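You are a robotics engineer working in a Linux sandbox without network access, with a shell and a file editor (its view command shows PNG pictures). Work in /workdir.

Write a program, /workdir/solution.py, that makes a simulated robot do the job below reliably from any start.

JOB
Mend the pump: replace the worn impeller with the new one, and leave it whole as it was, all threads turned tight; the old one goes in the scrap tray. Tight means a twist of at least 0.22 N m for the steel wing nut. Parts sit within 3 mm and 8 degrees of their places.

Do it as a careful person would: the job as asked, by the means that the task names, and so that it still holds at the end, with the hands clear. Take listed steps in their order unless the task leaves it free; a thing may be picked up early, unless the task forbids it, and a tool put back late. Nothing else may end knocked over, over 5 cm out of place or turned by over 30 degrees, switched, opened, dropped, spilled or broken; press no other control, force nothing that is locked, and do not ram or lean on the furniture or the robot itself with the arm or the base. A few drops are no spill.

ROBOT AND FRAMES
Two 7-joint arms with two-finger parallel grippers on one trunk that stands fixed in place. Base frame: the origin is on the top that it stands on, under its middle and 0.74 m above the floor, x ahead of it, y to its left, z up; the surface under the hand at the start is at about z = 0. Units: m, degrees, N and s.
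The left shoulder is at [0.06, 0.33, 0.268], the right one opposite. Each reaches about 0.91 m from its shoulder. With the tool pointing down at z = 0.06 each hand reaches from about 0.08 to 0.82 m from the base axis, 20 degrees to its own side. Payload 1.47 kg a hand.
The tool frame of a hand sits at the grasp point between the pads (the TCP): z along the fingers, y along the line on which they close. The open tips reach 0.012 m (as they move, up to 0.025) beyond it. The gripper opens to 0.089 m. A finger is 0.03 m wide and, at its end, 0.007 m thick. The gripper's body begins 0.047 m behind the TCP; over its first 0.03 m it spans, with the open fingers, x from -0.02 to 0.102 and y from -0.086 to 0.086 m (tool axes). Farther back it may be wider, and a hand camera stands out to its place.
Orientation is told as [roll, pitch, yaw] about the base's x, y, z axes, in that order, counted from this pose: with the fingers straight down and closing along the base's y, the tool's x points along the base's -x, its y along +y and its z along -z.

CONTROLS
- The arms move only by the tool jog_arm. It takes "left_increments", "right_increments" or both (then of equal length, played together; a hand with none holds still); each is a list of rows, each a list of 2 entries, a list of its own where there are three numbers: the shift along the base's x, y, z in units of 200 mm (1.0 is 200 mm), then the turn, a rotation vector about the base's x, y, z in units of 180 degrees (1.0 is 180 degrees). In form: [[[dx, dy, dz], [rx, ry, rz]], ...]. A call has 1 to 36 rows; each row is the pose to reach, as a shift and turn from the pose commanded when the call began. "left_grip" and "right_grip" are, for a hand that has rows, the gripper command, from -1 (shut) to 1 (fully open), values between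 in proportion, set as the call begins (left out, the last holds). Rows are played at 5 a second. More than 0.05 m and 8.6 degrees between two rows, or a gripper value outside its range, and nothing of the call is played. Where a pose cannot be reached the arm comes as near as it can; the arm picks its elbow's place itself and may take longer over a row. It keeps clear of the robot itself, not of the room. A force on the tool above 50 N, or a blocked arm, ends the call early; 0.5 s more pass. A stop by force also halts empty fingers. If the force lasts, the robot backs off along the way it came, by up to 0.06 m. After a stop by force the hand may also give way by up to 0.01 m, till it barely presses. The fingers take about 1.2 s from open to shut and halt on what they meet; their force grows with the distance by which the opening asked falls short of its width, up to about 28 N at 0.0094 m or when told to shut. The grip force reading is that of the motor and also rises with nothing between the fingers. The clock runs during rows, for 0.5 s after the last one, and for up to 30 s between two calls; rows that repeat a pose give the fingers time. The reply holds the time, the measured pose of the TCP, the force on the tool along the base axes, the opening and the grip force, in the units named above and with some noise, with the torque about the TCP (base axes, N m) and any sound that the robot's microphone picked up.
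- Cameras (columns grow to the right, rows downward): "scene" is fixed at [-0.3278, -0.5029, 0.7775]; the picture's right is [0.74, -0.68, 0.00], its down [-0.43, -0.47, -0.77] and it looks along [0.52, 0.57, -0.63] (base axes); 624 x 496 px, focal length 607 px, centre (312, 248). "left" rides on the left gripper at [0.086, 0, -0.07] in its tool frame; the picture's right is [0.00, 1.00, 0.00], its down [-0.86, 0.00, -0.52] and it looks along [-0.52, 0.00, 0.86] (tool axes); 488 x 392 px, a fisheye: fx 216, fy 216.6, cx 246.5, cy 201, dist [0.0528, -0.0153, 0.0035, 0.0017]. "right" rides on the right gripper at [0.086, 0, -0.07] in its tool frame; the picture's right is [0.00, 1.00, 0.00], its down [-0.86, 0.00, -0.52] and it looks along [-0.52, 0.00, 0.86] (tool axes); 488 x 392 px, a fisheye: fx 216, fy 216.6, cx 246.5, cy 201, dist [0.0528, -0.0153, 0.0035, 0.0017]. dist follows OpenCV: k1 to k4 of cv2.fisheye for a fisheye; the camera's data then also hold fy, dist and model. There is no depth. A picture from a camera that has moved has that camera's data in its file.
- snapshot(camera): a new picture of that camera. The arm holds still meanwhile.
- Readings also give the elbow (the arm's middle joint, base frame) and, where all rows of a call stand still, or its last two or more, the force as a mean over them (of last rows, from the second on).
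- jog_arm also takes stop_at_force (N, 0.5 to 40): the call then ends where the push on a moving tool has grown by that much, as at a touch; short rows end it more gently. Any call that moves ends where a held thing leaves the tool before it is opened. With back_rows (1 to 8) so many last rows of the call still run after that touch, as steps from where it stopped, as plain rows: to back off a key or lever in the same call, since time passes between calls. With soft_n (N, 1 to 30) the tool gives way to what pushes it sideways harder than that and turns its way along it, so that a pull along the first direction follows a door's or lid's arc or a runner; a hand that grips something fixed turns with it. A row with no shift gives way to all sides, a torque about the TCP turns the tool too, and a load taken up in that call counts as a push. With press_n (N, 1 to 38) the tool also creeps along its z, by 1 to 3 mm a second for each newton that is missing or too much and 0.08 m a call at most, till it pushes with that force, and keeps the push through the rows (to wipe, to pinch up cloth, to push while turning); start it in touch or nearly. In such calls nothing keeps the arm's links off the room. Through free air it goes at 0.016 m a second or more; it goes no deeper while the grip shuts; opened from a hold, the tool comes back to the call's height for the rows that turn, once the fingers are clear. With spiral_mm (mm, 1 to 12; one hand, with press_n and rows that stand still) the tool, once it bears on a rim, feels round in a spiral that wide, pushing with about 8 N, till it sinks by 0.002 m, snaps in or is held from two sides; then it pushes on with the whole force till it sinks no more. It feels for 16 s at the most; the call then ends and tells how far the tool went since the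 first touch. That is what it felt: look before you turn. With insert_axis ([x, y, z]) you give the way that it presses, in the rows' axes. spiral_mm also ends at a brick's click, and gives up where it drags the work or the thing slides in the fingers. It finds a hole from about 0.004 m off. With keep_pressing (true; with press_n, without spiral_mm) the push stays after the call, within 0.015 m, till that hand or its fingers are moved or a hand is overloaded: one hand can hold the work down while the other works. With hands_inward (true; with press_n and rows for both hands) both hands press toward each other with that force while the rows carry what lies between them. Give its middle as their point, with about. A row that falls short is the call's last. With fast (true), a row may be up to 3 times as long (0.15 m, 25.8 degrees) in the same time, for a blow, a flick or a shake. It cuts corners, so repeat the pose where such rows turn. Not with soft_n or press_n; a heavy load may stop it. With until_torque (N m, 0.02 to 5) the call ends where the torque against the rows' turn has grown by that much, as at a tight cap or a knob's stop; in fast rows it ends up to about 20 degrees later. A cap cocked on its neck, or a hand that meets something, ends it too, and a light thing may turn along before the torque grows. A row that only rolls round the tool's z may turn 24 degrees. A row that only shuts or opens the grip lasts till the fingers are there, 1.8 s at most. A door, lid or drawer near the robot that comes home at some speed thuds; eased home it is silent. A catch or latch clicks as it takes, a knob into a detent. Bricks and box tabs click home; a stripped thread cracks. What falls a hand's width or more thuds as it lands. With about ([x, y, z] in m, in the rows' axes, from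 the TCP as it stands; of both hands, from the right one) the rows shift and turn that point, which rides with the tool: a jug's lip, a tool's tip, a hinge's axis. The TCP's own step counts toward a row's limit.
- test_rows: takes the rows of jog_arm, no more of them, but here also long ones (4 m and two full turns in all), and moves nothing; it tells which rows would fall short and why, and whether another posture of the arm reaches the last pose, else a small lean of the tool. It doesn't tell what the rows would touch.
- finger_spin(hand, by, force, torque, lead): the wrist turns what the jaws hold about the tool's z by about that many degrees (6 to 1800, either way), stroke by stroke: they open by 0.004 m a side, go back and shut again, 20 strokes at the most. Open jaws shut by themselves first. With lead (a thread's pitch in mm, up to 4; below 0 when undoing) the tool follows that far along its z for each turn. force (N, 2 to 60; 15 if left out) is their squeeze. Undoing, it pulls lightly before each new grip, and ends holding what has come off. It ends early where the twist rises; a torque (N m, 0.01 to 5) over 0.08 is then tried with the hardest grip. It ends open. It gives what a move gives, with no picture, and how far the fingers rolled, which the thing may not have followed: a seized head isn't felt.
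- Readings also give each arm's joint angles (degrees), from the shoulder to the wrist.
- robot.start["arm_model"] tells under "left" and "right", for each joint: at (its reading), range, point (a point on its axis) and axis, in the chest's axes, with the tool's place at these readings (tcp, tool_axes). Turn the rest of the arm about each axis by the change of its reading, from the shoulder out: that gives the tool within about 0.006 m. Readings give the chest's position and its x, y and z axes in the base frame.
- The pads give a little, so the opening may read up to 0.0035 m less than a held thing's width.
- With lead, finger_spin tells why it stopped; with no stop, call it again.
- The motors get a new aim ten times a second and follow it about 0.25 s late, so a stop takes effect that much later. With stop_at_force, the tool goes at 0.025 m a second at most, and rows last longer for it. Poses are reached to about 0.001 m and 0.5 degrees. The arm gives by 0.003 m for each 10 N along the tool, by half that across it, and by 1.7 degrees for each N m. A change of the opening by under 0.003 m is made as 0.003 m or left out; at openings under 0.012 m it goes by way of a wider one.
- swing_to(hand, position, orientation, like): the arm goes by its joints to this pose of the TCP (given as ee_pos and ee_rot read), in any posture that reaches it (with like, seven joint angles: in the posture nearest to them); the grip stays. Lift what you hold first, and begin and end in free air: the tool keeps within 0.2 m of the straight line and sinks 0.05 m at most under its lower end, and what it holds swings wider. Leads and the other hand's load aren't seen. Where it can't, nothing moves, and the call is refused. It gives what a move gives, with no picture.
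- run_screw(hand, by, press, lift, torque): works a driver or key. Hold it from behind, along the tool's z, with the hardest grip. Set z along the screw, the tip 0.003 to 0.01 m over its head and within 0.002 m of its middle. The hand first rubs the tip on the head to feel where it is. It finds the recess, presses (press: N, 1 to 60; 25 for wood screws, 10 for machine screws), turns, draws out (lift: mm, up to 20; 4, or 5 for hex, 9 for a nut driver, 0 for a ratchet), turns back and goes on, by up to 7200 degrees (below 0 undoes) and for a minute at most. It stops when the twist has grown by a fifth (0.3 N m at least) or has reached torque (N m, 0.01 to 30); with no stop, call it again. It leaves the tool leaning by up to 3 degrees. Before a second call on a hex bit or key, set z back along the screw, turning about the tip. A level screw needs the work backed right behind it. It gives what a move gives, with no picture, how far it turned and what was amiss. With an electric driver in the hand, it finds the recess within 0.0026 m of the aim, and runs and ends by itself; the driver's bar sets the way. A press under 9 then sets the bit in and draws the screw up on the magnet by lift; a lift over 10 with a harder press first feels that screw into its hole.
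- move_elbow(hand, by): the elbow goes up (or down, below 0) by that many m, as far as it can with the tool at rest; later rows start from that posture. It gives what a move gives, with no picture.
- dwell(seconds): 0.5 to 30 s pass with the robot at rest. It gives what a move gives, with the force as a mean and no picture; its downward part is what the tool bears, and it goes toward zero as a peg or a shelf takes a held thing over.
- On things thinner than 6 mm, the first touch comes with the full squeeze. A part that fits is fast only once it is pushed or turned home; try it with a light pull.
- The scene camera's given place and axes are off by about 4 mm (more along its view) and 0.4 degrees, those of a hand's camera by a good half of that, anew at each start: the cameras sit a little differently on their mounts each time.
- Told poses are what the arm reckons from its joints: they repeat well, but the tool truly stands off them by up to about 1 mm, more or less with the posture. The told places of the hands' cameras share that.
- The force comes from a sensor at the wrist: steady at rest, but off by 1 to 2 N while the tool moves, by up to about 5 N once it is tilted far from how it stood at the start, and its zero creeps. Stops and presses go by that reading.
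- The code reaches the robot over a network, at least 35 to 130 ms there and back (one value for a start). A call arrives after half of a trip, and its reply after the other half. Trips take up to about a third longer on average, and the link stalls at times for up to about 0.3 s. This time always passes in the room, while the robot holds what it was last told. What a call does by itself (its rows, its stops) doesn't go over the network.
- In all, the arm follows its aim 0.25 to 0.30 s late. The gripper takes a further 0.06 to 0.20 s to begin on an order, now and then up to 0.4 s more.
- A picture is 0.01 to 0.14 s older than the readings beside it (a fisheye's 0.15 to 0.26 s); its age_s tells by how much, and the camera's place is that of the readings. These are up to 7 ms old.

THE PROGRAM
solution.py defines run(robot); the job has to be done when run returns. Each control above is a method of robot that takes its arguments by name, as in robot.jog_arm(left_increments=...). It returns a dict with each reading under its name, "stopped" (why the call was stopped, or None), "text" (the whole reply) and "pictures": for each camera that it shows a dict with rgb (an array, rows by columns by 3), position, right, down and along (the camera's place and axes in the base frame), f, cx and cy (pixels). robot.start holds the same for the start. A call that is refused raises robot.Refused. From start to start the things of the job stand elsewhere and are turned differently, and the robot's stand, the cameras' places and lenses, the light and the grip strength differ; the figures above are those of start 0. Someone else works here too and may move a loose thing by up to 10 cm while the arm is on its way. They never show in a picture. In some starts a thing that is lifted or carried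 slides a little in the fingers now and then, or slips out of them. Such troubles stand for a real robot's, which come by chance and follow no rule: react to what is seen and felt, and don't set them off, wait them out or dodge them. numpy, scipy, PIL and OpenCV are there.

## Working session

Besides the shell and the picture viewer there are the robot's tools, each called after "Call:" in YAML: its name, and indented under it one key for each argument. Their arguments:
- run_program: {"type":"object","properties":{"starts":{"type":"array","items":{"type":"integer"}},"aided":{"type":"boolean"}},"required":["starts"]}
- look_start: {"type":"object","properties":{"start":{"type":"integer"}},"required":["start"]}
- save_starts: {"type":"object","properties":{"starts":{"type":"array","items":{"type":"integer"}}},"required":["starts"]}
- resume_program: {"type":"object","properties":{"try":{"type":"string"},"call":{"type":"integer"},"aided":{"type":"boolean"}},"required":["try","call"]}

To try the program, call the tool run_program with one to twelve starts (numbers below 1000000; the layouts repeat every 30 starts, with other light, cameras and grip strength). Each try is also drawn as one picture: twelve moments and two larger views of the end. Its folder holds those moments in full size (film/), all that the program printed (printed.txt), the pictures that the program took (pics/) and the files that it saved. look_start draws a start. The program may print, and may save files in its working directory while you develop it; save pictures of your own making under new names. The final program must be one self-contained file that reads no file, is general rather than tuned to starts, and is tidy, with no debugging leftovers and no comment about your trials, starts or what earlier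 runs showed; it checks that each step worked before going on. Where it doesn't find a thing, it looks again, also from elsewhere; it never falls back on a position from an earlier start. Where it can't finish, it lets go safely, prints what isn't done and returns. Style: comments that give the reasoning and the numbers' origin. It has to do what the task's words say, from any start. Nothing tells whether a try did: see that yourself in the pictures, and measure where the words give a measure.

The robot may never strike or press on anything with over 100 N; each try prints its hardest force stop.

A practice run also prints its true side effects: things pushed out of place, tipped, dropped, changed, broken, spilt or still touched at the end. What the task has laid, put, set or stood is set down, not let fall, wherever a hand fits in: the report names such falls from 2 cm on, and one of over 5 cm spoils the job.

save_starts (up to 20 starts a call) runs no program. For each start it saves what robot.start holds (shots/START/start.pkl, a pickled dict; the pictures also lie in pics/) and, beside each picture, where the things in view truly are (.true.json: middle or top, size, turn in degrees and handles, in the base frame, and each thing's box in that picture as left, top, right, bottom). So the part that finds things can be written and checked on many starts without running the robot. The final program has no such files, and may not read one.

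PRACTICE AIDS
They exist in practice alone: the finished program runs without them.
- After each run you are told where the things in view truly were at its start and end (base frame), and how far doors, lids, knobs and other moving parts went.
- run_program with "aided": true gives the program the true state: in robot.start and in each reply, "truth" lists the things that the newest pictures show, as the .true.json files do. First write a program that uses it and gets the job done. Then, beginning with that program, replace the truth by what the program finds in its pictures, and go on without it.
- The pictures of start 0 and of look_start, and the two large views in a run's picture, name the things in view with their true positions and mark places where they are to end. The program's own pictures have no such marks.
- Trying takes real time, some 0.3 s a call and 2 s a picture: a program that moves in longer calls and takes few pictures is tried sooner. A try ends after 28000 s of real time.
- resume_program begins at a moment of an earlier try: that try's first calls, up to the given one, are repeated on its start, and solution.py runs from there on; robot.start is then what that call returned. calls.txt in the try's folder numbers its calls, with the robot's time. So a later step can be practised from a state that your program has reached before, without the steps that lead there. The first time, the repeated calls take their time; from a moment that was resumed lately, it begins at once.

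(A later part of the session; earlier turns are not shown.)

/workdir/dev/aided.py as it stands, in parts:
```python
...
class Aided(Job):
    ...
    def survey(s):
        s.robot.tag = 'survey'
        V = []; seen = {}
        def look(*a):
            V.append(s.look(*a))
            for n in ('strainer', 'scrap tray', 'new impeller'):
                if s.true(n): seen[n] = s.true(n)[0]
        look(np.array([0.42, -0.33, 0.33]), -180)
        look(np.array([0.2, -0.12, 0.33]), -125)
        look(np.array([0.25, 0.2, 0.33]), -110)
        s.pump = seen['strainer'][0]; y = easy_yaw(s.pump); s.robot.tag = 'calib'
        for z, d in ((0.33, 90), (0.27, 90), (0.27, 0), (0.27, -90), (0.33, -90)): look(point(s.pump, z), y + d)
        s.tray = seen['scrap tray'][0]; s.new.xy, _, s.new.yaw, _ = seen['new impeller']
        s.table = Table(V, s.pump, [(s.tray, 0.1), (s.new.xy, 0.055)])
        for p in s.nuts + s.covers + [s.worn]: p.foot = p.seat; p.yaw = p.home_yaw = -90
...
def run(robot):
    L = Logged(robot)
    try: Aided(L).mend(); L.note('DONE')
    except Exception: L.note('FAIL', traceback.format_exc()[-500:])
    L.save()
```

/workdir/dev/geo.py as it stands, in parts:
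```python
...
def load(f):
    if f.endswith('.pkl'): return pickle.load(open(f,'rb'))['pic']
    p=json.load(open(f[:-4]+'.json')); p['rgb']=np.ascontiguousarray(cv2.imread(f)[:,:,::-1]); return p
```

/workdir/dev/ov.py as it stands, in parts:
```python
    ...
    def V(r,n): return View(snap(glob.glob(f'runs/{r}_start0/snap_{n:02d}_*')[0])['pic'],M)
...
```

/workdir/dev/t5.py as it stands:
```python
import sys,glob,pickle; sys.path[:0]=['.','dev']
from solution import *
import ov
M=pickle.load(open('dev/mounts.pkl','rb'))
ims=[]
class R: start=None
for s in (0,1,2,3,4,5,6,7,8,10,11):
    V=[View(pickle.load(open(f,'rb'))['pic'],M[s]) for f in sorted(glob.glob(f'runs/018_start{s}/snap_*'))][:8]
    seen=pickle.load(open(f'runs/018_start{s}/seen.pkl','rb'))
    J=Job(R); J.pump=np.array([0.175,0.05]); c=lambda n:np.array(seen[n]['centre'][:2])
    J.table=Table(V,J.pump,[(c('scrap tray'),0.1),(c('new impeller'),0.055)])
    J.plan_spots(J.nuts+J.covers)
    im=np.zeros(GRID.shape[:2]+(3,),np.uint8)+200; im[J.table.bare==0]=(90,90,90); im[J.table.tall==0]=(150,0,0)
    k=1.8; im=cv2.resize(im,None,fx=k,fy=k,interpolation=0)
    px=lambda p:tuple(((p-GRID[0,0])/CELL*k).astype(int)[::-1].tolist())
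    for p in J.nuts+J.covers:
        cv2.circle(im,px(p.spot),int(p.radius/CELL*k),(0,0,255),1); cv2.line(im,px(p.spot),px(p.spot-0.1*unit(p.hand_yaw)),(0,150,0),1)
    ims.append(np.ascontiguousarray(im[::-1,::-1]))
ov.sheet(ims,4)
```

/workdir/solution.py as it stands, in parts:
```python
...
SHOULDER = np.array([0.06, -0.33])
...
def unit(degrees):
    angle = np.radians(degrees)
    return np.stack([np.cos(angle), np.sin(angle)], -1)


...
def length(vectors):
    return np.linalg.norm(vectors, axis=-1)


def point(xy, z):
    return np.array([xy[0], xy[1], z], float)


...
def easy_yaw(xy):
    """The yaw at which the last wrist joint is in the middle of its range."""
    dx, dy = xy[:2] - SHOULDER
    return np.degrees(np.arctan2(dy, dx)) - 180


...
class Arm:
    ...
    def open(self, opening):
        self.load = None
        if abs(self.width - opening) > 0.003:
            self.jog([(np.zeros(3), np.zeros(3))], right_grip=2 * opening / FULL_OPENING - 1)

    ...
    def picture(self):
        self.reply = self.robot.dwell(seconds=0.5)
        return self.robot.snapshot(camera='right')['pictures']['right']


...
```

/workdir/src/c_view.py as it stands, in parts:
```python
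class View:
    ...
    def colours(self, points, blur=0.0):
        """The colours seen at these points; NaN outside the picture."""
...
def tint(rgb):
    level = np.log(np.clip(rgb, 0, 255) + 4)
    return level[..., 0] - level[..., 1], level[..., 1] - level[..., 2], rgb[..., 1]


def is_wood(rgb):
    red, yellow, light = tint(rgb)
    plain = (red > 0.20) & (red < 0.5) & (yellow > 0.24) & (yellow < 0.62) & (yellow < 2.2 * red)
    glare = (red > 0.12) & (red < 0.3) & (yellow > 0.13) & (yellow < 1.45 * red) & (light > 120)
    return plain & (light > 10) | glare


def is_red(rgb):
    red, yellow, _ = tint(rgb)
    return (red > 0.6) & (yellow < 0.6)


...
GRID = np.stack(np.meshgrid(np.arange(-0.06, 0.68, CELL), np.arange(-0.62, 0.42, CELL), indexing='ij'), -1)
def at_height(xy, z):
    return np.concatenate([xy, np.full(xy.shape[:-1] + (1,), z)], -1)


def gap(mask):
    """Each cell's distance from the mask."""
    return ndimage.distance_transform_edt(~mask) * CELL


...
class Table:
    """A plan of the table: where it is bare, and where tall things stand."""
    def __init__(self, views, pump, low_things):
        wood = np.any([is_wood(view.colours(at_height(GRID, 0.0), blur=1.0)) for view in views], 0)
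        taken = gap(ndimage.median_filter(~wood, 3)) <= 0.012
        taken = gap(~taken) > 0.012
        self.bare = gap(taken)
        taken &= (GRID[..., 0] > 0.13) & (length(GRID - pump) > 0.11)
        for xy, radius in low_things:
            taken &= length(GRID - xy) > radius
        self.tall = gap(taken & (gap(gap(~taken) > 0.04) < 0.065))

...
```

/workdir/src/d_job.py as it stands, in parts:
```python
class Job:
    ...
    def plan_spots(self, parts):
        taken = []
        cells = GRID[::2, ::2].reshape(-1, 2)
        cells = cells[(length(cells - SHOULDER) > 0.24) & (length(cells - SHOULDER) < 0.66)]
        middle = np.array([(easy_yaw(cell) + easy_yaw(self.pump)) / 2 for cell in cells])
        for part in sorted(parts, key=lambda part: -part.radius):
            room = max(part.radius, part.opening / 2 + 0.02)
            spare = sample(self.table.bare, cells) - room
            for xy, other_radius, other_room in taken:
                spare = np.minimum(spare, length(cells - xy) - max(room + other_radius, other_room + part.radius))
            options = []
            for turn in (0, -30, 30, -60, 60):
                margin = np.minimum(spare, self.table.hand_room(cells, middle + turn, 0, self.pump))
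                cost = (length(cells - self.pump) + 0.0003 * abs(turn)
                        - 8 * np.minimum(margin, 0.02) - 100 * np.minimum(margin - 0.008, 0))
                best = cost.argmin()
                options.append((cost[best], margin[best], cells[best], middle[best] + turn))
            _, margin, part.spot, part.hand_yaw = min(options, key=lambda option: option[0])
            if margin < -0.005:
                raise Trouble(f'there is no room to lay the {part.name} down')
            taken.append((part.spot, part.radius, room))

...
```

View /workdir/pics/a.png

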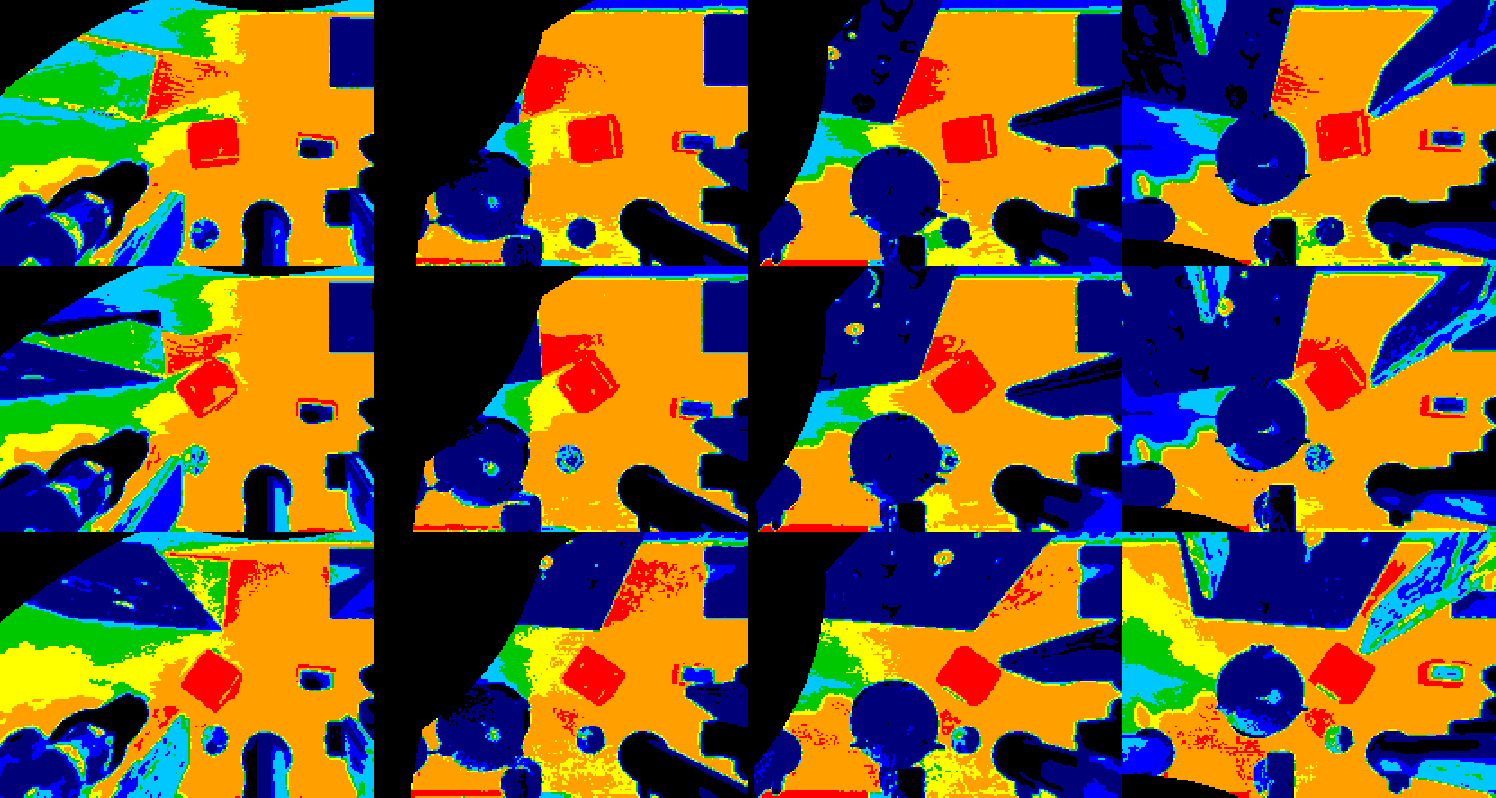

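```bash
cd /workdir; python3 - <<'E'
s=open('src/c_view.py').read()
a=s.index('def is_wood'); b=s.index('def is_red')
s=s[:a]+'''def paleness(rgb):
    """How much less brown each colour is than the table's wood in the same picture."""
    red, yellow, light = tint(rgb)
    brown = (red + yellow) / 2
    possible = (red < 0.6) & (yellow < red + 0.3) & (light > 8)
    return np.where(possible, np.median(brown[possible & (brown > 0.27)]) - brown, 1.0)


'''+s[b:]
s=s.replace('''        wood = np.any([is_wood(view.colours(at_height(GRID, 0.0), blur=1.0)) for view in views], 0)
''','''        pale = np.sort([paleness(view.colours(at_height(GRID, 0.0), blur=1.0)) for view in views], 0)
        wood = (pale[1] < 0.08) | (pale[2] < 0.18)
''')
open('src/c_view.py','w').write(s)
s=open('src/d_job.py').read()
s=s.replace("cells = cells[(length(cells - SHOULDER) > 0.24) & (length(cells - SHOULDER) < 0.66)]","cells = cells[(cells[:, 0] > 0.21) & (abs(length(cells - SHOULDER) - 0.45) < 0.21)]")
open('src/d_job.py','w').write(s)
s=open('dev/t5.py').read()
s=s.replace("))][:8]","))]; V=[V[i] for i in (0,1,2,3,5,7)]")
open('dev/t5.py','w').write(s)
E
cat src/[a-d]_*.py dev/harness.py dev/aided.py > solution.py; python3 dev/t5.py
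```

```text
(no output)
```

View /workdir/pics/a.png

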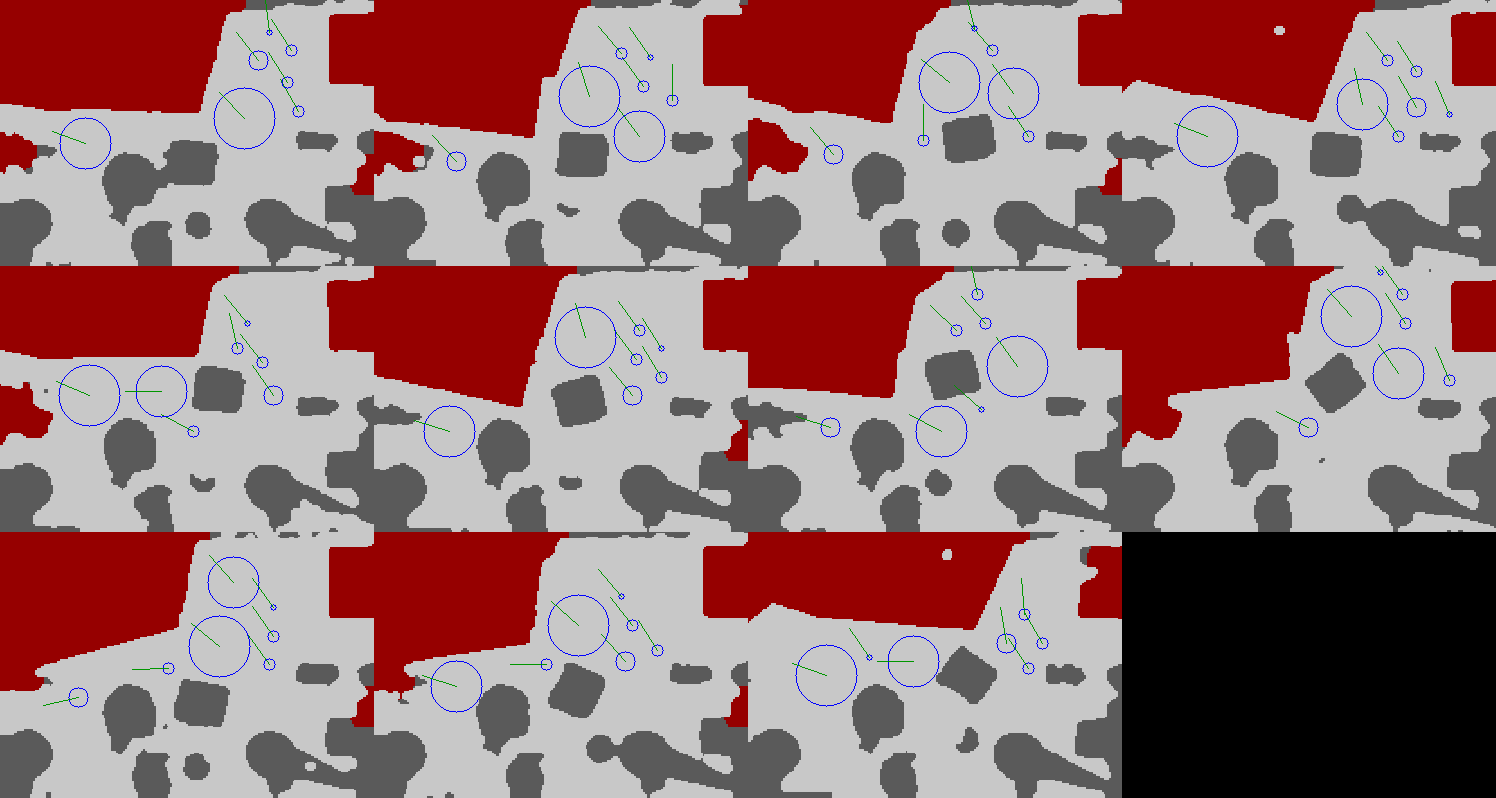

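```bash
cd /workdir; python3 - <<'E'
s=open('src/c_view.py').read()
s=s.replace('''        self.bare = gap(taken)
''','''        self.bare = gap(taken | (GRID[..., 0] > 0.62))
''')
s=s.replace('''            taken &= length(GRID - xy) > radius
''','''            self.bare = np.minimum(self.bare, length(GRID - xy) - 0.7 * radius)
            taken &= length(GRID - xy) > radius
''')
open('src/c_view.py','w').write(s)
s=open('dev/aided.py').read()
s=s.replace('''        look(np.array([0.2, -0.12, 0.33]), -125)
''','''        look(np.array([0.45, -0.30, 0.33]), -100)
        look(np.array([0.2, -0.12, 0.33]), -125)
''')
s=s.replace("s.table = Table(V,","s.table = Table(V[:5] + V[6:7] + V[8:],")
open('dev/aided.py','w').write(s)
E
cat src/[a-d]_*.py dev/harness.py dev/aided.py > solution.py
cat > dev/mock.py <<'E'
import sys,glob,pickle,os; sys.path[:0]=['/workdir']
import solution as S
from solution import *
st=pickle.load(open('shots/0/start.pkl','rb'))
pics=[pickle.load(open(f,'rb'))['pic'] for f in sorted(glob.glob('runs/018_start0/snap_*'))]
os.chdir('/tmp')
class M:
    Refused=RuntimeError
    def __init__(s):
        s.start=st; s.p=np.array(st['right_ee_pos']); s.yaw=0; s.R=Rotation.identity(); s.w=0.089; s.n=0; s.held=None; s.t=0
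        C=np.array([0.175,0.05])
        s.T=[dict(name=n,xy=np.array(xy),z=z,yaw=-90,hold=h,w=w,seat=z) for n,xy,z,h,w in [('steel wing nut',C+0.062*unit(120*k),0.167,0.0285,0.0145) for k in range(3)]+[('pump strainer',C,0.139,0.057,0.03),('wear ring',C,0.148,0.028,0.0564),('pump housing',C,0.1,0.065,0.0496),('impeller cap',C,0.139,0.0275,0.018),('worn impeller',C,0.112,0.04,0.0212),('new impeller',(0.053,-0.136),0,0.04,0.0212),('scrap tray',(0.225,-0.113),0,9,0),('pump motor',C,0,9,0)]]
    def out(s,stop=None,text=''):
        tr=[dict(name=t['name'],centre=[*(t['xy']+(0.0085*unit(t['yaw']+90)+0.0085*unit(t['yaw']))*('hous' in t['name'])),0],foot_top_z=[t['z'],0],yaw=t['yaw'],tilt=0) for t in s.T]
        j7=easy_yaw(s.p)-s.yaw; assert abs(j7)<150 or s.t<8,j7
        return dict(right_ee_pos=s.p.tolist(),right_ee_rot=s.R.as_euler('xyz',degrees=True).tolist(),right_grip_width=s.w,right_wrist_force=[0,0,0],stopped=stop,text=text,truth=tr,time=s.t,**{'right_joint angles':[0]*6+[j7]})
    def jog_arm(s,right_increments=None,right_grip=None,**k):
        if not right_increments: return s.out()
        r=np.array(right_increments); assert len(r)<=36; s.t+=0.5+len(r)*0.2; stop=None; text=''
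        d=np.diff(np.r_[np.zeros((1,2,3)),r],axis=0); assert (length(d[:,0])*0.2<0.05).all(); assert (length(d[:,1])*180<(24 if abs(d[:,1,:2]).max()==0 else 8.6)).all()
        if right_grip is not None:
            s.t+=1
            if right_grip==-1:
                s.held=min(s.T,key=lambda t:length(point(t['xy'],t['z']+t['hold'])-s.p)); s.w=s.held['w']
            else: s.held=None; s.w=(right_grip+1)/2*0.089
        sh,tu=r[-1,0]*0.2,r[-1,1]*180; h=s.held
        if h:
            on=length(h['xy']-[0.175,0.05])<0.07
            if 'nut' in h['name'] and on and h['z']<0.173:
                if 'stop_at_force' in k and sh[2]>0: stop='f'; sh*=0
                if 'until_torque' in k and h['z']+sh[2]<0.167: stop='t'; f=(0.167-h['z'])/sh[2]; sh*=f; tu*=f
            if 'stop_at_force' in k and sh[2]<0:
                rest=(0.1728 if 'nut' in h['name'] else 0.112 if 'ler' == h['name'][-3:] else h['seat']) if on else 0
                if h['z']+sh[2]<rest: sh[2]=rest-h['z']; stop='f'
            if 'cap' in h['name'] and h['z']<0.138: text='snap'
            h['xy']=h['xy']+sh[:2]; h['z']+=sh[2]; h['yaw']+=tu[2]
        s.p=s.p+sh; s.R=Rotation.from_rotvec(tu,degrees=True)*s.R; s.yaw+=tu[2]
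        return s.out(stop,text)
    def dwell(s,seconds): return s.out()
    def test_rows(s,**k): return dict(text='every row is in reach')
    def snapshot(s,camera):
        s.n+=1; o=s.out(); o['pictures']={camera:pics[[0,0,1,2,3,4,5,6,7][(s.n-1)%9]]}; return o
run(M())
E
python3 dev/mock.py
```

```text
33/27s/0 spots [('wing', 0.42, -0.34, -144), ('wing', 0.35, -0.38, -148), ('wing', 0.5, -0.34, -144), ('stra', 0.32, -0.25, -135), ('wear', 0.47, -0.25, -168), ('hous', 0.25, 0.22, -108), ('impe', 0.56, -0.29, -201)]
33/27s/0 take_off wing nut
108/151s/0 take_off wing nut
184/278s/0 take_off wing nut
260/405s/0 take_off strainer
281/432s/0 take_off wear ring
302/457s/0 take_off housing
323/485s/1 take_off impeller cap
343/511s/1 take_off worn impeller
367/537s/1 put_on new impeller
391/559s/1 put_on impeller cap
421/591s/1 put_on housing
445/616s/1 put_on wear ring
472/643s/1 put_on strainer
498/668s/1 put_on wing nut
564/772s/1 put_on wing nut
629/873s/2 put_on wing nut
694/975s/2 tighten
780/1152s/2 DONE
```

Call:
run_program:
  starts: [7,9,11,12,13,14,16,19,20,22,26,28]
  aided: true

```text
start 7: the program ran to its end; ended at 185 s after 124 calls; force stops 0; side effects: su strainer is still touched; picture: runs/019_start7/film.png
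truly, at the start (base frame, m): pump gasket middle [0.175, 0.05, 0.101], turned -90.0 degrees; new impeller middle [0.14, -0.128, 0.013], turned -86.0 degrees; pump housing middle [0.184, 0.042, 0.129], turned -90.0 degrees; pump strainer middle [0.175, 0.05, 0.164], turned -90.0 degrees; steel wing nut middle [0.237, 0.05, 0.177], turned -90.0 degrees; steel wing nut middle [0.144, 0.104, 0.177], turned -90.0 degrees; steel wing nut middle [0.144, -0.004, 0.177], turned -90.0 degrees; scrap tray top [0.344, -0.168, 0.004], turned 127.0 degrees; pump leaflet middle [0.429, 0.17, 0.133], turned -83.0 degrees; scrap tray middle [0.344, -0.168, 0.014], turned -53.0 degrees; pump motor middle [0.175, 0.05, 0.088], turned -90.0 degrees
truly, at the end (base frame, m): pump gasket middle [0.175, 0.05, 0.101], turned -90.0 degrees; new impeller middle [0.14, -0.128, 0.013], turned -86.0 degrees; pump housing middle [0.184, 0.042, 0.129], turned -90.0 degrees; pump strainer middle [0.175, 0.05, 0.164], turned -90.0 degrees; steel wing nut middle [0.229, -0.108, 0.01], turned -90.0 degrees; steel wing nut middle [0.144, 0.104, 0.177], turned -90.0 degrees; steel wing nut middle [0.144, -0.004, 0.177], turned -90.0 degrees; scrap tray top [0.344, -0.168, 0.004], turned 127.0 degrees; scrap tray middle [0.344, -0.168, 0.014], turned -53.0 degrees; pump motor middle [0.175, 0.05, 0.088], turned -90.0 degrees; pump leaflet middle [0.429, 0.17, 0.133], turned -83.0 degrees; slide box middle [0.28, -0.46, 0.01], turned -94.0 degrees; green mailer left inner wall middle [0.108, -0.523, 0.002], turned to -0.0 degrees (shut 90.0, open 0.0)
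truly, parts that move: green mailer left inner wall turns from 90 (shut) to 0 (open) degrees: -0 at the start, -0 to -0 on the way, -0 at the end
33/44s/85 spots [('wing', 0.23, -0.11, -117), ('wing', 0.54, -0.28, -140), ('wing', 0.55, -0.36, -145), ('stra', 0.22, 0.21, -77), ('wear', 0.5, -0.19, -135), ('hous', 0.4, -0.34, -144), ('impe', 0.29, -0.07, -89)]
33/44s/85 take_off wing nut
108/170s/515 TROUBLE the wing nut left the fingers [ 0.2295 -0.1099  0.0442] ['stopped in row 9 (right hand): the held thing left the tool; the commanded pose is now the measured one'] [(array([ 0.229, -0.108]), 0.0, -93.0, 0), (array([0.144, 0.104]), 0.167, -90.0, 0), (array([ 0.144, -0.004]), 0.167, -90.0, 0)]
111/172s/521   then [(array([ 0.229, -0.108]), 0.0, -93.0, 0), (array([0.144, 0.104]), 0.167, -90.0, 0), (array([ 0.144, -0.004]), 0.167, -90.0, 0)]
116/177s/529   then [(array([ 0.229, -0.108]), 0.0, -90.0, 0), (array([0.144, 0.104]), 0.167, -90.0, 0), (array([ 0.144, -0.004]), 0.167, -90.0, 0)]
124/185s/562 FAIL 
    ~~~~~~~~~~~~~^^^^^^
  File "solution.py", line 645, in take_off
    def take_off(s, part): s.again(super().take_off, part)
                           ~~~~~~~^^^^^^^^^^^^^^^^^^^^^^^^
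  File "solution.py", line 639, in again
    s.grasp(part, s.find_loose(part))
    ~~~~~~~^^^^^^^^^^^^^^^^^^^^^^^^^^
  File "solution.py", line 358, in grasp
    raise Trouble(f'the fingers met something on their way to the {part.name}')
<run_path>.Trouble: the fingers met something on their way to the wing nut

start 9: the program ran to its end; ended at 1452 s after 894 calls; force stops 0; side effects: none; picture: runs/019_start9/film.png
truly, at the start (base frame, m): pump gasket middle [0.175, 0.0, 0.101], turned -90.0 degrees; new impeller middle [0.035, -0.194, 0.013], turned 74.0 degrees; pump housing middle [0.184, -0.008, 0.129], turned -90.0 degrees; pump strainer middle [0.175, 0.0, 0.164], turned -90.0 degrees; steel wing nut middle [0.237, 0.0, 0.177], turned -90.0 degrees; steel wing nut middle [0.144, 0.054, 0.177], turned -90.0 degrees; steel wing nut middle [0.144, -0.054, 0.177], turned -90.0 degrees; scrap tray top [0.251, -0.216, 0.004], turned 178.0 degrees; pump leaflet middle [0.431, 0.14, 0.133], turned -73.0 degrees; slide box middle [0.28, -0.51, 0.01], turned -94.0 degrees; pump motor middle [0.175, 0.0, 0.088], turned -90.0 degrees; mailer leaflet middle [0.534, -0.76, 0.133], turned -90.0 degrees
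truly, at the end (base frame, m): pump gasket middle [0.176, 0.001, 0.101], turned -91.0 degrees; new impeller middle [0.176, 0.0, 0.125], turned 91.0 degrees; pump housing middle [0.185, -0.007, 0.129], turned -91.0 degrees; pump strainer middle [0.177, 0.001, 0.164], turned -91.0 degrees; steel wing nut middle [0.238, -0.001, 0.176], turned -138.0 degrees; steel wing nut middle [0.146, 0.054, 0.176], turned -128.0 degrees; steel wing nut middle [0.145, -0.053, 0.176], turned -124.0 degrees; worn impeller middle [0.252, -0.216, 0.017], turned -90.0 degrees; scrap tray top [0.251, -0.216, 0.004], turned 178.0 degrees; scrap tray middle [0.251, -0.216, 0.014], turned -2.0 degrees; pump motor middle [0.176, 0.0, 0.088], turned -91.0 degrees; slide box middle [0.28, -0.51, 0.01], turned -94.0 degrees
truly, parts that move: green mailer left lid wing turns from 90 (shut) to 0 (open) degrees: 0 at the start, 0 to 0 on the way, 0 at the end; green mailer left inner wall turns from 90 (shut) to 0 (open) degrees: -0 at the start, -0 to -0 on the way, -0 at the end; green mailer left back ear turns from 90 (shut) to 0 (open) degrees: 0 at the start, 0 to 0 on the way, 0 at the end; green mailer left wall top turns from 90 (shut) to 0 (open) degrees: -0 at the start, -0 to -0 on the way, -0 at the end; green mailer tuck flap turns from 90 (shut) to 0 (open) degrees: -0 at the start, -0 to -0 on the way, -0 at the end; green mailer left outer wall turns from 90 (shut) to 0 (open) degrees: -0 at the start, -0 to -0 on the way, -0 at the end
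33/44s/86 spots [('wing', 0.29, -0.1, -182), ('wing', 0.41, -0.34, -145), ('wing', 0.49, -0.33, -145), ('stra', 0.22, 0.16, -109), ('wear', 0.31, -0.35, -147), ('hous', 0.43, -0.19, -134), ('impe', 0.37, -0.41, -152)]
33/44s/86 take_off wing nut
113/183s/572 FOUND wing nut expected [ 0.29 -0.1 ] -182 true (array([ 0.29, -0.1 ]), 0.0, -163.0, 0) lean 0
113/183s/572 take_off wing nut
190/316s/977 FOUND wing nut expected [ 0.409 -0.339] -145 true (array([ 0.409, -0.34 ]), 0.0, -164.0, 0) lean 0
190/316s/977 take_off wing nut
271/450s/1420 FOUND wing nut expected [ 0.49  -0.329] -144 true (array([ 0.49, -0.33]), 0.0, -150.0, 0) lean 0
271/450s/1420 take_off strainer
292/480s/1490 take_off wear ring
313/509s/1556 take_off housing
333/542s/1633 take_off impeller cap
354/572s/1675 take_off worn impeller
377/602s/1731 put_on new impeller
412/637s/1799 put_on impeller cap
446/679s/1868 put_on housing
480/752s/2100 put_on wear ring
513/808s/2247 put_on strainer
546/850s/2339 put_on wing nut
619/965s/2597 put_on wing nut
688/1080s/2862 put_on wing nut
756/1194s/3225 tighten
894/1452s/3935 DONE

start 11: the program ran to its end; ended at 1442 s after 946 calls; force stops 0; side effects: none; picture: runs/019_start11/film.png
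truly, at the start (base frame, m): pump gasket middle [0.175, 0.05, 0.101], turned -90.0 degrees; new impeller middle [0.102, -0.185, 0.013], turned -35.0 degrees; pump housing middle [0.184, 0.042, 0.129], turned -90.0 degrees; pump strainer middle [0.175, 0.05, 0.164], turned -90.0 degrees; steel wing nut middle [0.237, 0.05, 0.177], turned -90.0 degrees; steel wing nut middle [0.144, 0.104, 0.177], turned -90.0 degrees; steel wing nut middle [0.144, -0.004, 0.177], turned -90.0 degrees; scrap tray top [0.274, -0.18, 0.004], turned 56.0 degrees; pump leaflet middle [0.514, -0.003, 0.133], turned -95.0 degrees; pump motor middle [0.175, 0.05, 0.088], turned -90.0 degrees; scrap tray middle [0.274, -0.18, 0.014], turned -124.0 degrees
truly, at the end (base frame, m): pump gasket middle [0.175, 0.051, 0.101], turned -90.0 degrees; new impeller middle [0.175, 0.05, 0.125], turned -31.0 degrees; pump housing middle [0.184, 0.043, 0.129], turned -90.0 degrees; pump strainer middle [0.175, 0.049, 0.164], turned -90.0 degrees; steel wing nut middle [0.237, 0.05, 0.177], turned -50.0 degrees; steel wing nut middle [0.144, 0.104, 0.177], turned -34.0 degrees; steel wing nut middle [0.144, -0.004, 0.177], turned -47.0 degrees; worn impeller middle [0.273, -0.181, 0.017], turned -89.0 degrees; scrap tray top [0.274, -0.18, 0.004], turned 56.0 degrees; scrap tray middle [0.274, -0.18, 0.014], turned -124.0 degrees; slide box middle [0.28, -0.46, 0.01], turned -94.0 degrees; pump leaflet middle [0.514, -0.003, 0.133], turned -95.0 degrees; pump motor middle [0.175, 0.05, 0.088], turned -90.0 degrees
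truly, parts that move: green mailer left lid wing turns from 90 (shut) to 0 (open) degrees: 0 at the start, 0 to 0 on the way, 0 at the end; green mailer tuck flap turns from 90 (shut) to 0 (open) degrees: -0 at the start, -0 to -0 on the way, -0 at the end; green mailer left back ear turns from 90 (shut) to 0 (open) degrees: 0 at the start, 0 to 0 on the way, 0 at the end; green mailer left inner wall turns from 90 (shut) to 0 (open) degrees: -0 at the start, -0 to -0 on the way, -0 at the end; green mailer left wall top turns from 90 (shut) to 0 (open) degrees: -0 at the start, -0 to -0 on the way, -0 at the end; green mailer left outer wall turns from 90 (shut) to 0 (open) degrees: -0 at the start, -0 to -0 on the way, -0 at the end; green mailer lid turns from 90 (shut) to 0 (open) degrees: -0 at the start, -0 to -0 on the way, -0 at the end
33/43s/83 spots [('wing', 0.34, 0.05, -57), ('wing', 0.22, 0.31, -105), ('wing', 0.5, -0.31, -142), ('stra', 0.36, -0.32, -142), ('wear', 0.32, -0.04, -89), ('hous', 0.29, 0.19, -110), ('impe', 0.47, -0.39, -148)]
33/43s/83 take_off wing nut
109/174s/503 FOUND wing nut expected [0.34 0.05] -56 true (array([0.341, 0.049]), 0.0, -53.0, 0) lean 0
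109/174s/503 take_off wing nut
189/303s/876 FOUND wing nut expected [0.221 0.31 ] -105 true (array([0.221, 0.309]), 0.0, -116.0, 0) lean 0
189/303s/876 take_off wing nut
264/432s/1280 FOUND wing nut expected [ 0.5  -0.31] -142 true (array([ 0.5 , -0.31]), 0.0, -135.0, 0) lean 0
264/432s/1280 take_off strainer
288/466s/1355 take_off wear ring
312/499s/1428 take_off housing
334/532s/1506 take_off impeller cap
357/562s/1548 take_off worn impeller
384/597s/1594 put_on new impeller
420/630s/1666 put_on impeller cap
433/646s/1688 TROUBLE the fingers stopped at 0.0 m, not on the impeller cap [ 0.4703 -0.3901  0.0279] [] [(array([ 0.472, -0.442]), 0.0, -93.0, 0)]
436/648s/1691   then [(array([ 0.472, -0.442]), 0.0, -93.0, 0)]
441/654s/1698   then [(array([ 0.472, -0.442]), 0.0, -93.0, 0)]
441/654s/1698 put_on impeller cap
477/697s/1791 TROUBLE the impeller cap does not go on [0.1743 0.0497 0.1638] [] [(array([0.175, 0.05 ]), 0.139, -92.0, 0)]
480/698s/1798   then [(array([0.175, 0.05 ]), 0.139, -92.0, 0)]
488/714s/1829 put_on impeller cap
520/750s/1885 put_on housing
548/794s/2000 put_on wear ring
578/826s/2051 put_on strainer
609/869s/2136 put_on wing nut
679/977s/2358 put_on wing nut
749/1088s/2617 put_on wing nut
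821/1206s/2895 tighten
946/1442s/3543 DONE

start 12: the program ran to its end; ended at 555 s after 356 calls; force stops 2, the hardest at 50 N; side effects: su cap is still touched; picture: runs/019_start12/film.png
truly, at the start (base frame, m): pump gasket middle [0.175, 0.05, 0.101], turned -90.0 degrees; new impeller middle [0.062, -0.186, 0.013], turned -139.0 degrees; pump housing middle [0.184, 0.042, 0.129], turned -90.0 degrees; pump strainer middle [0.175, 0.05, 0.164], turned -90.0 degrees; steel wing nut middle [0.237, 0.05, 0.177], turned -90.0 degrees; steel wing nut middle [0.144, 0.104, 0.177], turned -90.0 degrees; steel wing nut middle [0.144, -0.004, 0.177], turned -90.0 degrees; scrap tray top [0.216, -0.182, 0.004], turned 99.0 degrees; pump leaflet middle [0.476, -0.014, 0.133], turned -89.0 degrees; pump motor middle [0.175, 0.05, 0.088], turned -90.0 degrees; scrap tray middle [0.216, -0.182, 0.014], turned -81.0 degrees
truly, at the end (base frame, m): pump gasket middle [0.259, 0.21, 0.002], turned -90.0 degrees; new impeller middle [0.062, -0.186, 0.013], turned -139.0 degrees; pump housing middle [0.268, 0.202, 0.029], turned -90.0 degrees; wear ring middle [0.47, -0.329, 0.007], turned -89.0 degrees; pump strainer middle [0.32, -0.31, 0.025], turned -90.0 degrees; impeller cap middle [0.551, -0.332, 0.311], turned -90.0 degrees; steel wing nut middle [0.29, -0.079, 0.01], turned -91.0 degrees; steel wing nut middle [0.41, -0.411, 0.01], turned -121.0 degrees; steel wing nut middle [0.36, -0.47, 0.01], turned -175.0 degrees; worn impeller middle [0.175, 0.05, 0.125], turned -90.0 degrees; scrap tray top [0.216, -0.182, 0.004], turned 99.0 degrees; pump leaflet middle [0.476, -0.014, 0.133], turned -89.0 degrees; slide box middle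 [0.28, -0.46, 0.01], turned -94.0 degrees
truly, parts that move: green mailer left lid wing turns from 90 (shut) to 0 (open) degrees: 0 at the start, 0 to 0 on the way, 0 at the end; green mailer left back ear turns from 90 (shut) to 0 (open) degrees: 0 at the start, 0 to 0 on the way, 0 at the end; green mailer tuck flap turns from 90 (shut) to 0 (open) degrees: -0 at the start, -0 to -0 on the way, -0 at the end; green mailer left inner wall turns from 90 (shut) to 0 (open) degrees: -0 at the start, -0 to -0 on the way, -0 at the end; green mailer lid turns from 90 (shut) to 0 (open) degrees: -0 at the start, -0 to -0 on the way, -0 at the end; green mailer left wall top turns from 90 (shut) to 0 (open) degrees: -0 at the start, -0 to -0 on the way, -0 at the end; green mailer left outer wall turns from 90 (shut) to 0 (open) degrees: -0 at the start, -0 to -0 on the way, -0 at the end
33/43s/86 spots [('wing', 0.29, -0.08, -90), ('wing', 0.41, -0.41, -120), ('wing', 0.36, -0.47, -156), ('stra', 0.32, -0.31, -171), ('wear', 0.47, -0.33, -143), ('hous', 0.26, 0.21, -109), ('impe', 0.56, -0.34, -174)]
33/43s/86 take_off wing nut
109/171s/502 take_off wing nut
189/300s/864 take_off wing nut
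268/431s/1285 FOUND wing nut expected [ 0.36 -0.47] -155 true (array([ 0.36, -0.47]), 0.0, -175.0, 0) lean 0
268/431s/1285 take_off strainer
289/463s/1348 take_off wear ring
313/496s/1417 take_off housing
337/530s/1514 take_off impeller cap
351/550s/1545 TROUBLE the hand did not get to [ 0.56  -0.34   0.312] [ 0.5412 -0.3225  0.3136] ['stopped in row 14 (right hand): the force on the tool passed its limit at 50 N (the readings are from after the stop); the commanded pose is now the measured one'] [(array([ 0.542, -0.322]), 0.286, -90.0, 0)]
354/551s/1550   then [(array([ 0.542, -0.321]), 0.286, -90.0, 0)]
356/555s/1557 FAIL .py", line 370, in set_down
    self.travel(point(xy, z + 0.065), yaw, arm.lean)
    ~~~~~~~~~~~^^^^^^^^^^^^^^^^^^^^^^^^^^^^^^^^^^^^^
  File "solution.py", line 301, in travel
    arm.move(backed_off(target, yaw, lean, top - target[2]), yaw, lean)
    ~~~~~~~~^^^^^^^^^^^^^^^^^^^^^^^^^^^^^^^^^^^^^^^^^^^^^^^^^^^^^^^^^^^
  File "solution.py", line 142, in move
    raise Trouble(f'the hand did not get to {np.round(leg[-1, :3], 3)}')
<run_path>.Trouble: the hand did not get to [ 0.56  -0.34   0.312]

start 13: the program ran to its end; ended at 1424 s after 902 calls; force stops 0; side effects: none; picture: runs/019_start13/film.png
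truly, at the start (base frame, m): pump gasket middle [0.175, 0.05, 0.101], turned -90.0 degrees; new impeller middle [0.01, -0.22, 0.013], turned 24.0 degrees; pump housing middle [0.184, 0.042, 0.129], turned -90.0 degrees; pump strainer middle [0.175, 0.05, 0.164], turned -90.0 degrees; steel wing nut middle [0.237, 0.05, 0.177], turned -90.0 degrees; steel wing nut middle [0.144, 0.104, 0.177], turned -90.0 degrees; steel wing nut middle [0.144, -0.004, 0.177], turned -90.0 degrees; scrap tray top [0.179, -0.189, 0.004], turned 89.0 degrees; pump leaflet middle [0.401, 0.137, 0.133], turned -82.0 degrees; pump motor middle [0.175, 0.05, 0.088], turned -90.0 degrees; scrap tray middle [0.179, -0.189, 0.014], turned -91.0 degrees
truly, at the end (base frame, m): pump gasket middle [0.175, 0.05, 0.101], turned -90.0 degrees; new impeller middle [0.175, 0.05, 0.125], turned 29.0 degrees; pump housing middle [0.184, 0.042, 0.129], turned -90.0 degrees; pump strainer middle [0.174, 0.051, 0.164], turned -90.0 degrees; steel wing nut middle [0.237, 0.05, 0.177], turned -56.0 degrees; steel wing nut middle [0.144, 0.104, 0.177], turned -34.0 degrees; steel wing nut middle [0.144, -0.003, 0.177], turned -35.0 degrees; worn impeller middle [0.18, -0.188, 0.017], turned -90.0 degrees; scrap tray top [0.179, -0.189, 0.004], turned 89.0 degrees; scrap tray middle [0.179, -0.189, 0.014], turned -91.0 degrees; slide box middle [0.28, -0.46, 0.01], turned -94.0 degrees; pump motor middle [0.175, 0.05, 0.088], turned -90.0 degrees
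truly, parts that move: green mailer left lid wing turns from 90 (shut) to 0 (open) degrees: 0 at the start, 0 to 0 on the way, 0 at the end; green mailer left back ear turns from 90 (shut) to 0 (open) degrees: 0 at the start, 0 to 0 on the way, 0 at the end; green mailer left inner wall turns from 90 (shut) to 0 (open) degrees: -0 at the start, -0 to -0 on the way, -0 at the end; green mailer left wall top turns from 90 (shut) to 0 (open) degrees: -0 at the start, -0 to -0 on the way, -0 at the end; green mailer tuck flap turns from 90 (shut) to 0 (open) degrees: -0 at the start, -0 to -0 on the way, -0 at the end; green mailer lid turns from 90 (shut) to 0 (open) degrees: -0 at the start, -0 to -0 on the way, -0 at the end; green mailer left outer wall turns from 90 (shut) to 0 (open) degrees: -0 at the start, -0 to -0 on the way, -0 at the end
33/43s/86 spots [('wing', 0.41, -0.33, -143), ('wing', 0.37, -0.41, -151), ('wing', 0.48, -0.38, -147), ('stra', 0.53, -0.25, -139), ('wear', 0.3, -0.34, -145), ('hous', 0.36, -0.19, -131), ('impe', 0.25, -0.1, -118)]
33/43s/86 take_off wing nut
114/178s/551 FOUND wing nut expected [ 0.41 -0.33] -143 true (array([ 0.411, -0.329]), 0.0, -162.0, 0) lean 0
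114/178s/551 take_off wing nut
191/313s/936 FOUND wing nut expected [ 0.37 -0.41] -150 true (array([ 0.371, -0.409]), 0.0, -155.0, 0) lean 0
191/313s/936 take_off wing nut
270/449s/1384 FOUND wing nut expected [ 0.48 -0.38] -147 true (array([ 0.481, -0.379]), 0.0, -166.0, 0) lean 0
270/449s/1384 take_off strainer
294/483s/1457 take_off wear ring
315/513s/1524 take_off housing
335/544s/1594 take_off impeller cap
357/573s/1629 take_off worn impeller
383/604s/1687 put_on new impeller
423/643s/1757 put_on impeller cap
458/680s/1826 put_on housing
491/742s/2013 put_on wear ring
516/776s/2064 put_on strainer
546/814s/2116 put_on wing nut
624/939s/2362 put_on wing nut
695/1055s/2630 put_on wing nut
762/1170s/2927 tighten
902/1424s/3601 DONE

start 14: the program ran to its end; ended at 1519 s after 968 calls; force stops 0; side effects: none; picture: runs/019_start14/film.png
truly, at the start (base frame, m): pump gasket middle [0.175, 0.1, 0.101], turned -90.0 degrees; new impeller middle [0.05, -0.149, 0.013], turned -1.0 degrees; pump housing middle [0.184, 0.092, 0.129], turned -90.0 degrees; pump strainer middle [0.175, 0.1, 0.164], turned -90.0 degrees; steel wing nut middle [0.237, 0.1, 0.177], turned -90.0 degrees; steel wing nut middle [0.144, 0.154, 0.177], turned -90.0 degrees; steel wing nut middle [0.144, 0.046, 0.177], turned -90.0 degrees; scrap tray top [0.183, -0.075, 0.004], turned 72.0 degrees; pump leaflet middle [0.47, 0.088, 0.133], turned -76.0 degrees; pump motor middle [0.175, 0.1, 0.088], turned -90.0 degrees; scrap tray middle [0.183, -0.075, 0.014], turned -108.0 degrees
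truly, at the end (base frame, m): pump gasket middle [0.175, 0.1, 0.101], turned -90.0 degrees; new impeller middle [0.175, 0.1, 0.125], turned -30.0 degrees; pump housing middle [0.183, 0.092, 0.129], turned -90.0 degrees; pump strainer middle [0.175, 0.1, 0.164], turned -90.0 degrees; steel wing nut middle [0.237, 0.1, 0.177], turned -48.0 degrees; steel wing nut middle [0.144, 0.154, 0.177], turned -33.0 degrees; steel wing nut middle [0.144, 0.046, 0.177], turned -37.0 degrees; worn impeller middle [0.183, -0.075, 0.017], turned -90.0 degrees; scrap tray top [0.183, -0.075, 0.004], turned 72.0 degrees; slide box middle [0.28, -0.41, 0.01], turned -94.0 degrees; scrap tray middle [0.183, -0.075, 0.014], turned -108.0 degrees
truly, parts that move: green mailer left lid wing turns from 90 (shut) to 0 (open) degrees: 0 at the start, 0 to 0 on the way, 0 at the end; green mailer left back ear turns from 90 (shut) to 0 (open) degrees: 0 at the start, 0 to 0 on the way, 0 at the end; green mailer tuck flap turns from 90 (shut) to 0 (open) degrees: -0 at the start, -0 to -0 on the way, -0 at the end; green mailer lid turns from 90 (shut) to 0 (open) degrees: -0 at the start, -0 to -0 on the way, -0 at the end; green mailer left inner wall turns from 90 (shut) to 0 (open) degrees: -0 at the start, -0 to -0 on the way, -0 at the end; green mailer left wall top turns from 90 (shut) to 0 (open) degrees: -0 at the start, -0 to -0 on the way, -0 at the end; green mailer left outer wall turns from 90 (shut) to 0 (open) degrees: -0 at the start, -0 to -0 on the way, -0 at the end
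33/43s/86 spots [('wing', 0.3, -0.03, -117), ('wing', 0.36, -0.43, -152), ('wing', 0.48, -0.37, -115), ('stra', 0.5, -0.23, -166), ('wear', 0.39, -0.34, -143), ('hous', 0.32, -0.19, -128), ('impe', 0.3, -0.32, -141)]
33/43s/86 take_off wing nut
111/174s/531 take_off wing nut
188/303s/905 take_off wing nut
267/434s/1349 FOUND wing nut expected [ 0.48 -0.37] -115 true (array([ 0.48 , -0.369]), 0.0, -134.0, 0) lean 0
267/434s/1349 take_off strainer
291/468s/1423 take_off wear ring
312/499s/1503 take_off housing
335/534s/1594 take_off impeller cap
355/561s/1635 take_off worn impeller
381/595s/1684 put_on new impeller
419/640s/1789 put_on impeller cap
456/682s/1878 TROUBLE the impeller cap does not go on [0.1755 0.1005 0.1635] [] [(array([0.175, 0.1  ]), 0.139, -95.0, 0)]
459/683s/1885   then [(array([0.175, 0.1  ]), 0.139, -95.0, 0)]
467/698s/1915 put_on impeller cap
471/700s/1919 FOUND impeller cap expected [ 0.301 -0.319] -91 true (array([ 0.301, -0.319]), 0.0, -96.0, 0) lean 0
497/729s/1972 put_on housing
525/800s/2245 TROUBLE the housing does not go on [0.1761 0.1002 0.1676] ['the right tool went since the first touch: [0.0006, 0.0004, -0.0004]', 'stopped in row 2 (right hand): it sank and bears again, or is held from two sides; the commanded pose is now the measured one'] [(array([0.17635295, 0.10035036]), 0.103, -89.0, 0)]
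528/801s/2250   then [(array([0.17635295, 0.10035036]), 0.103, -89.0, 0)]
536/817s/2298 put_on housing
562/852s/2384 put_on wear ring
592/889s/2439 put_on strainer
622/926s/2495 put_on wing nut
690/1036s/2730 put_on wing nut
761/1153s/3005 put_on wing nut
830/1266s/3354 tighten
968/1519s/3975 DONE

start 16: the program ran to its end; ended at 934 s after 576 calls; force stops 0; side effects: none; picture: runs/019_start16/film.png
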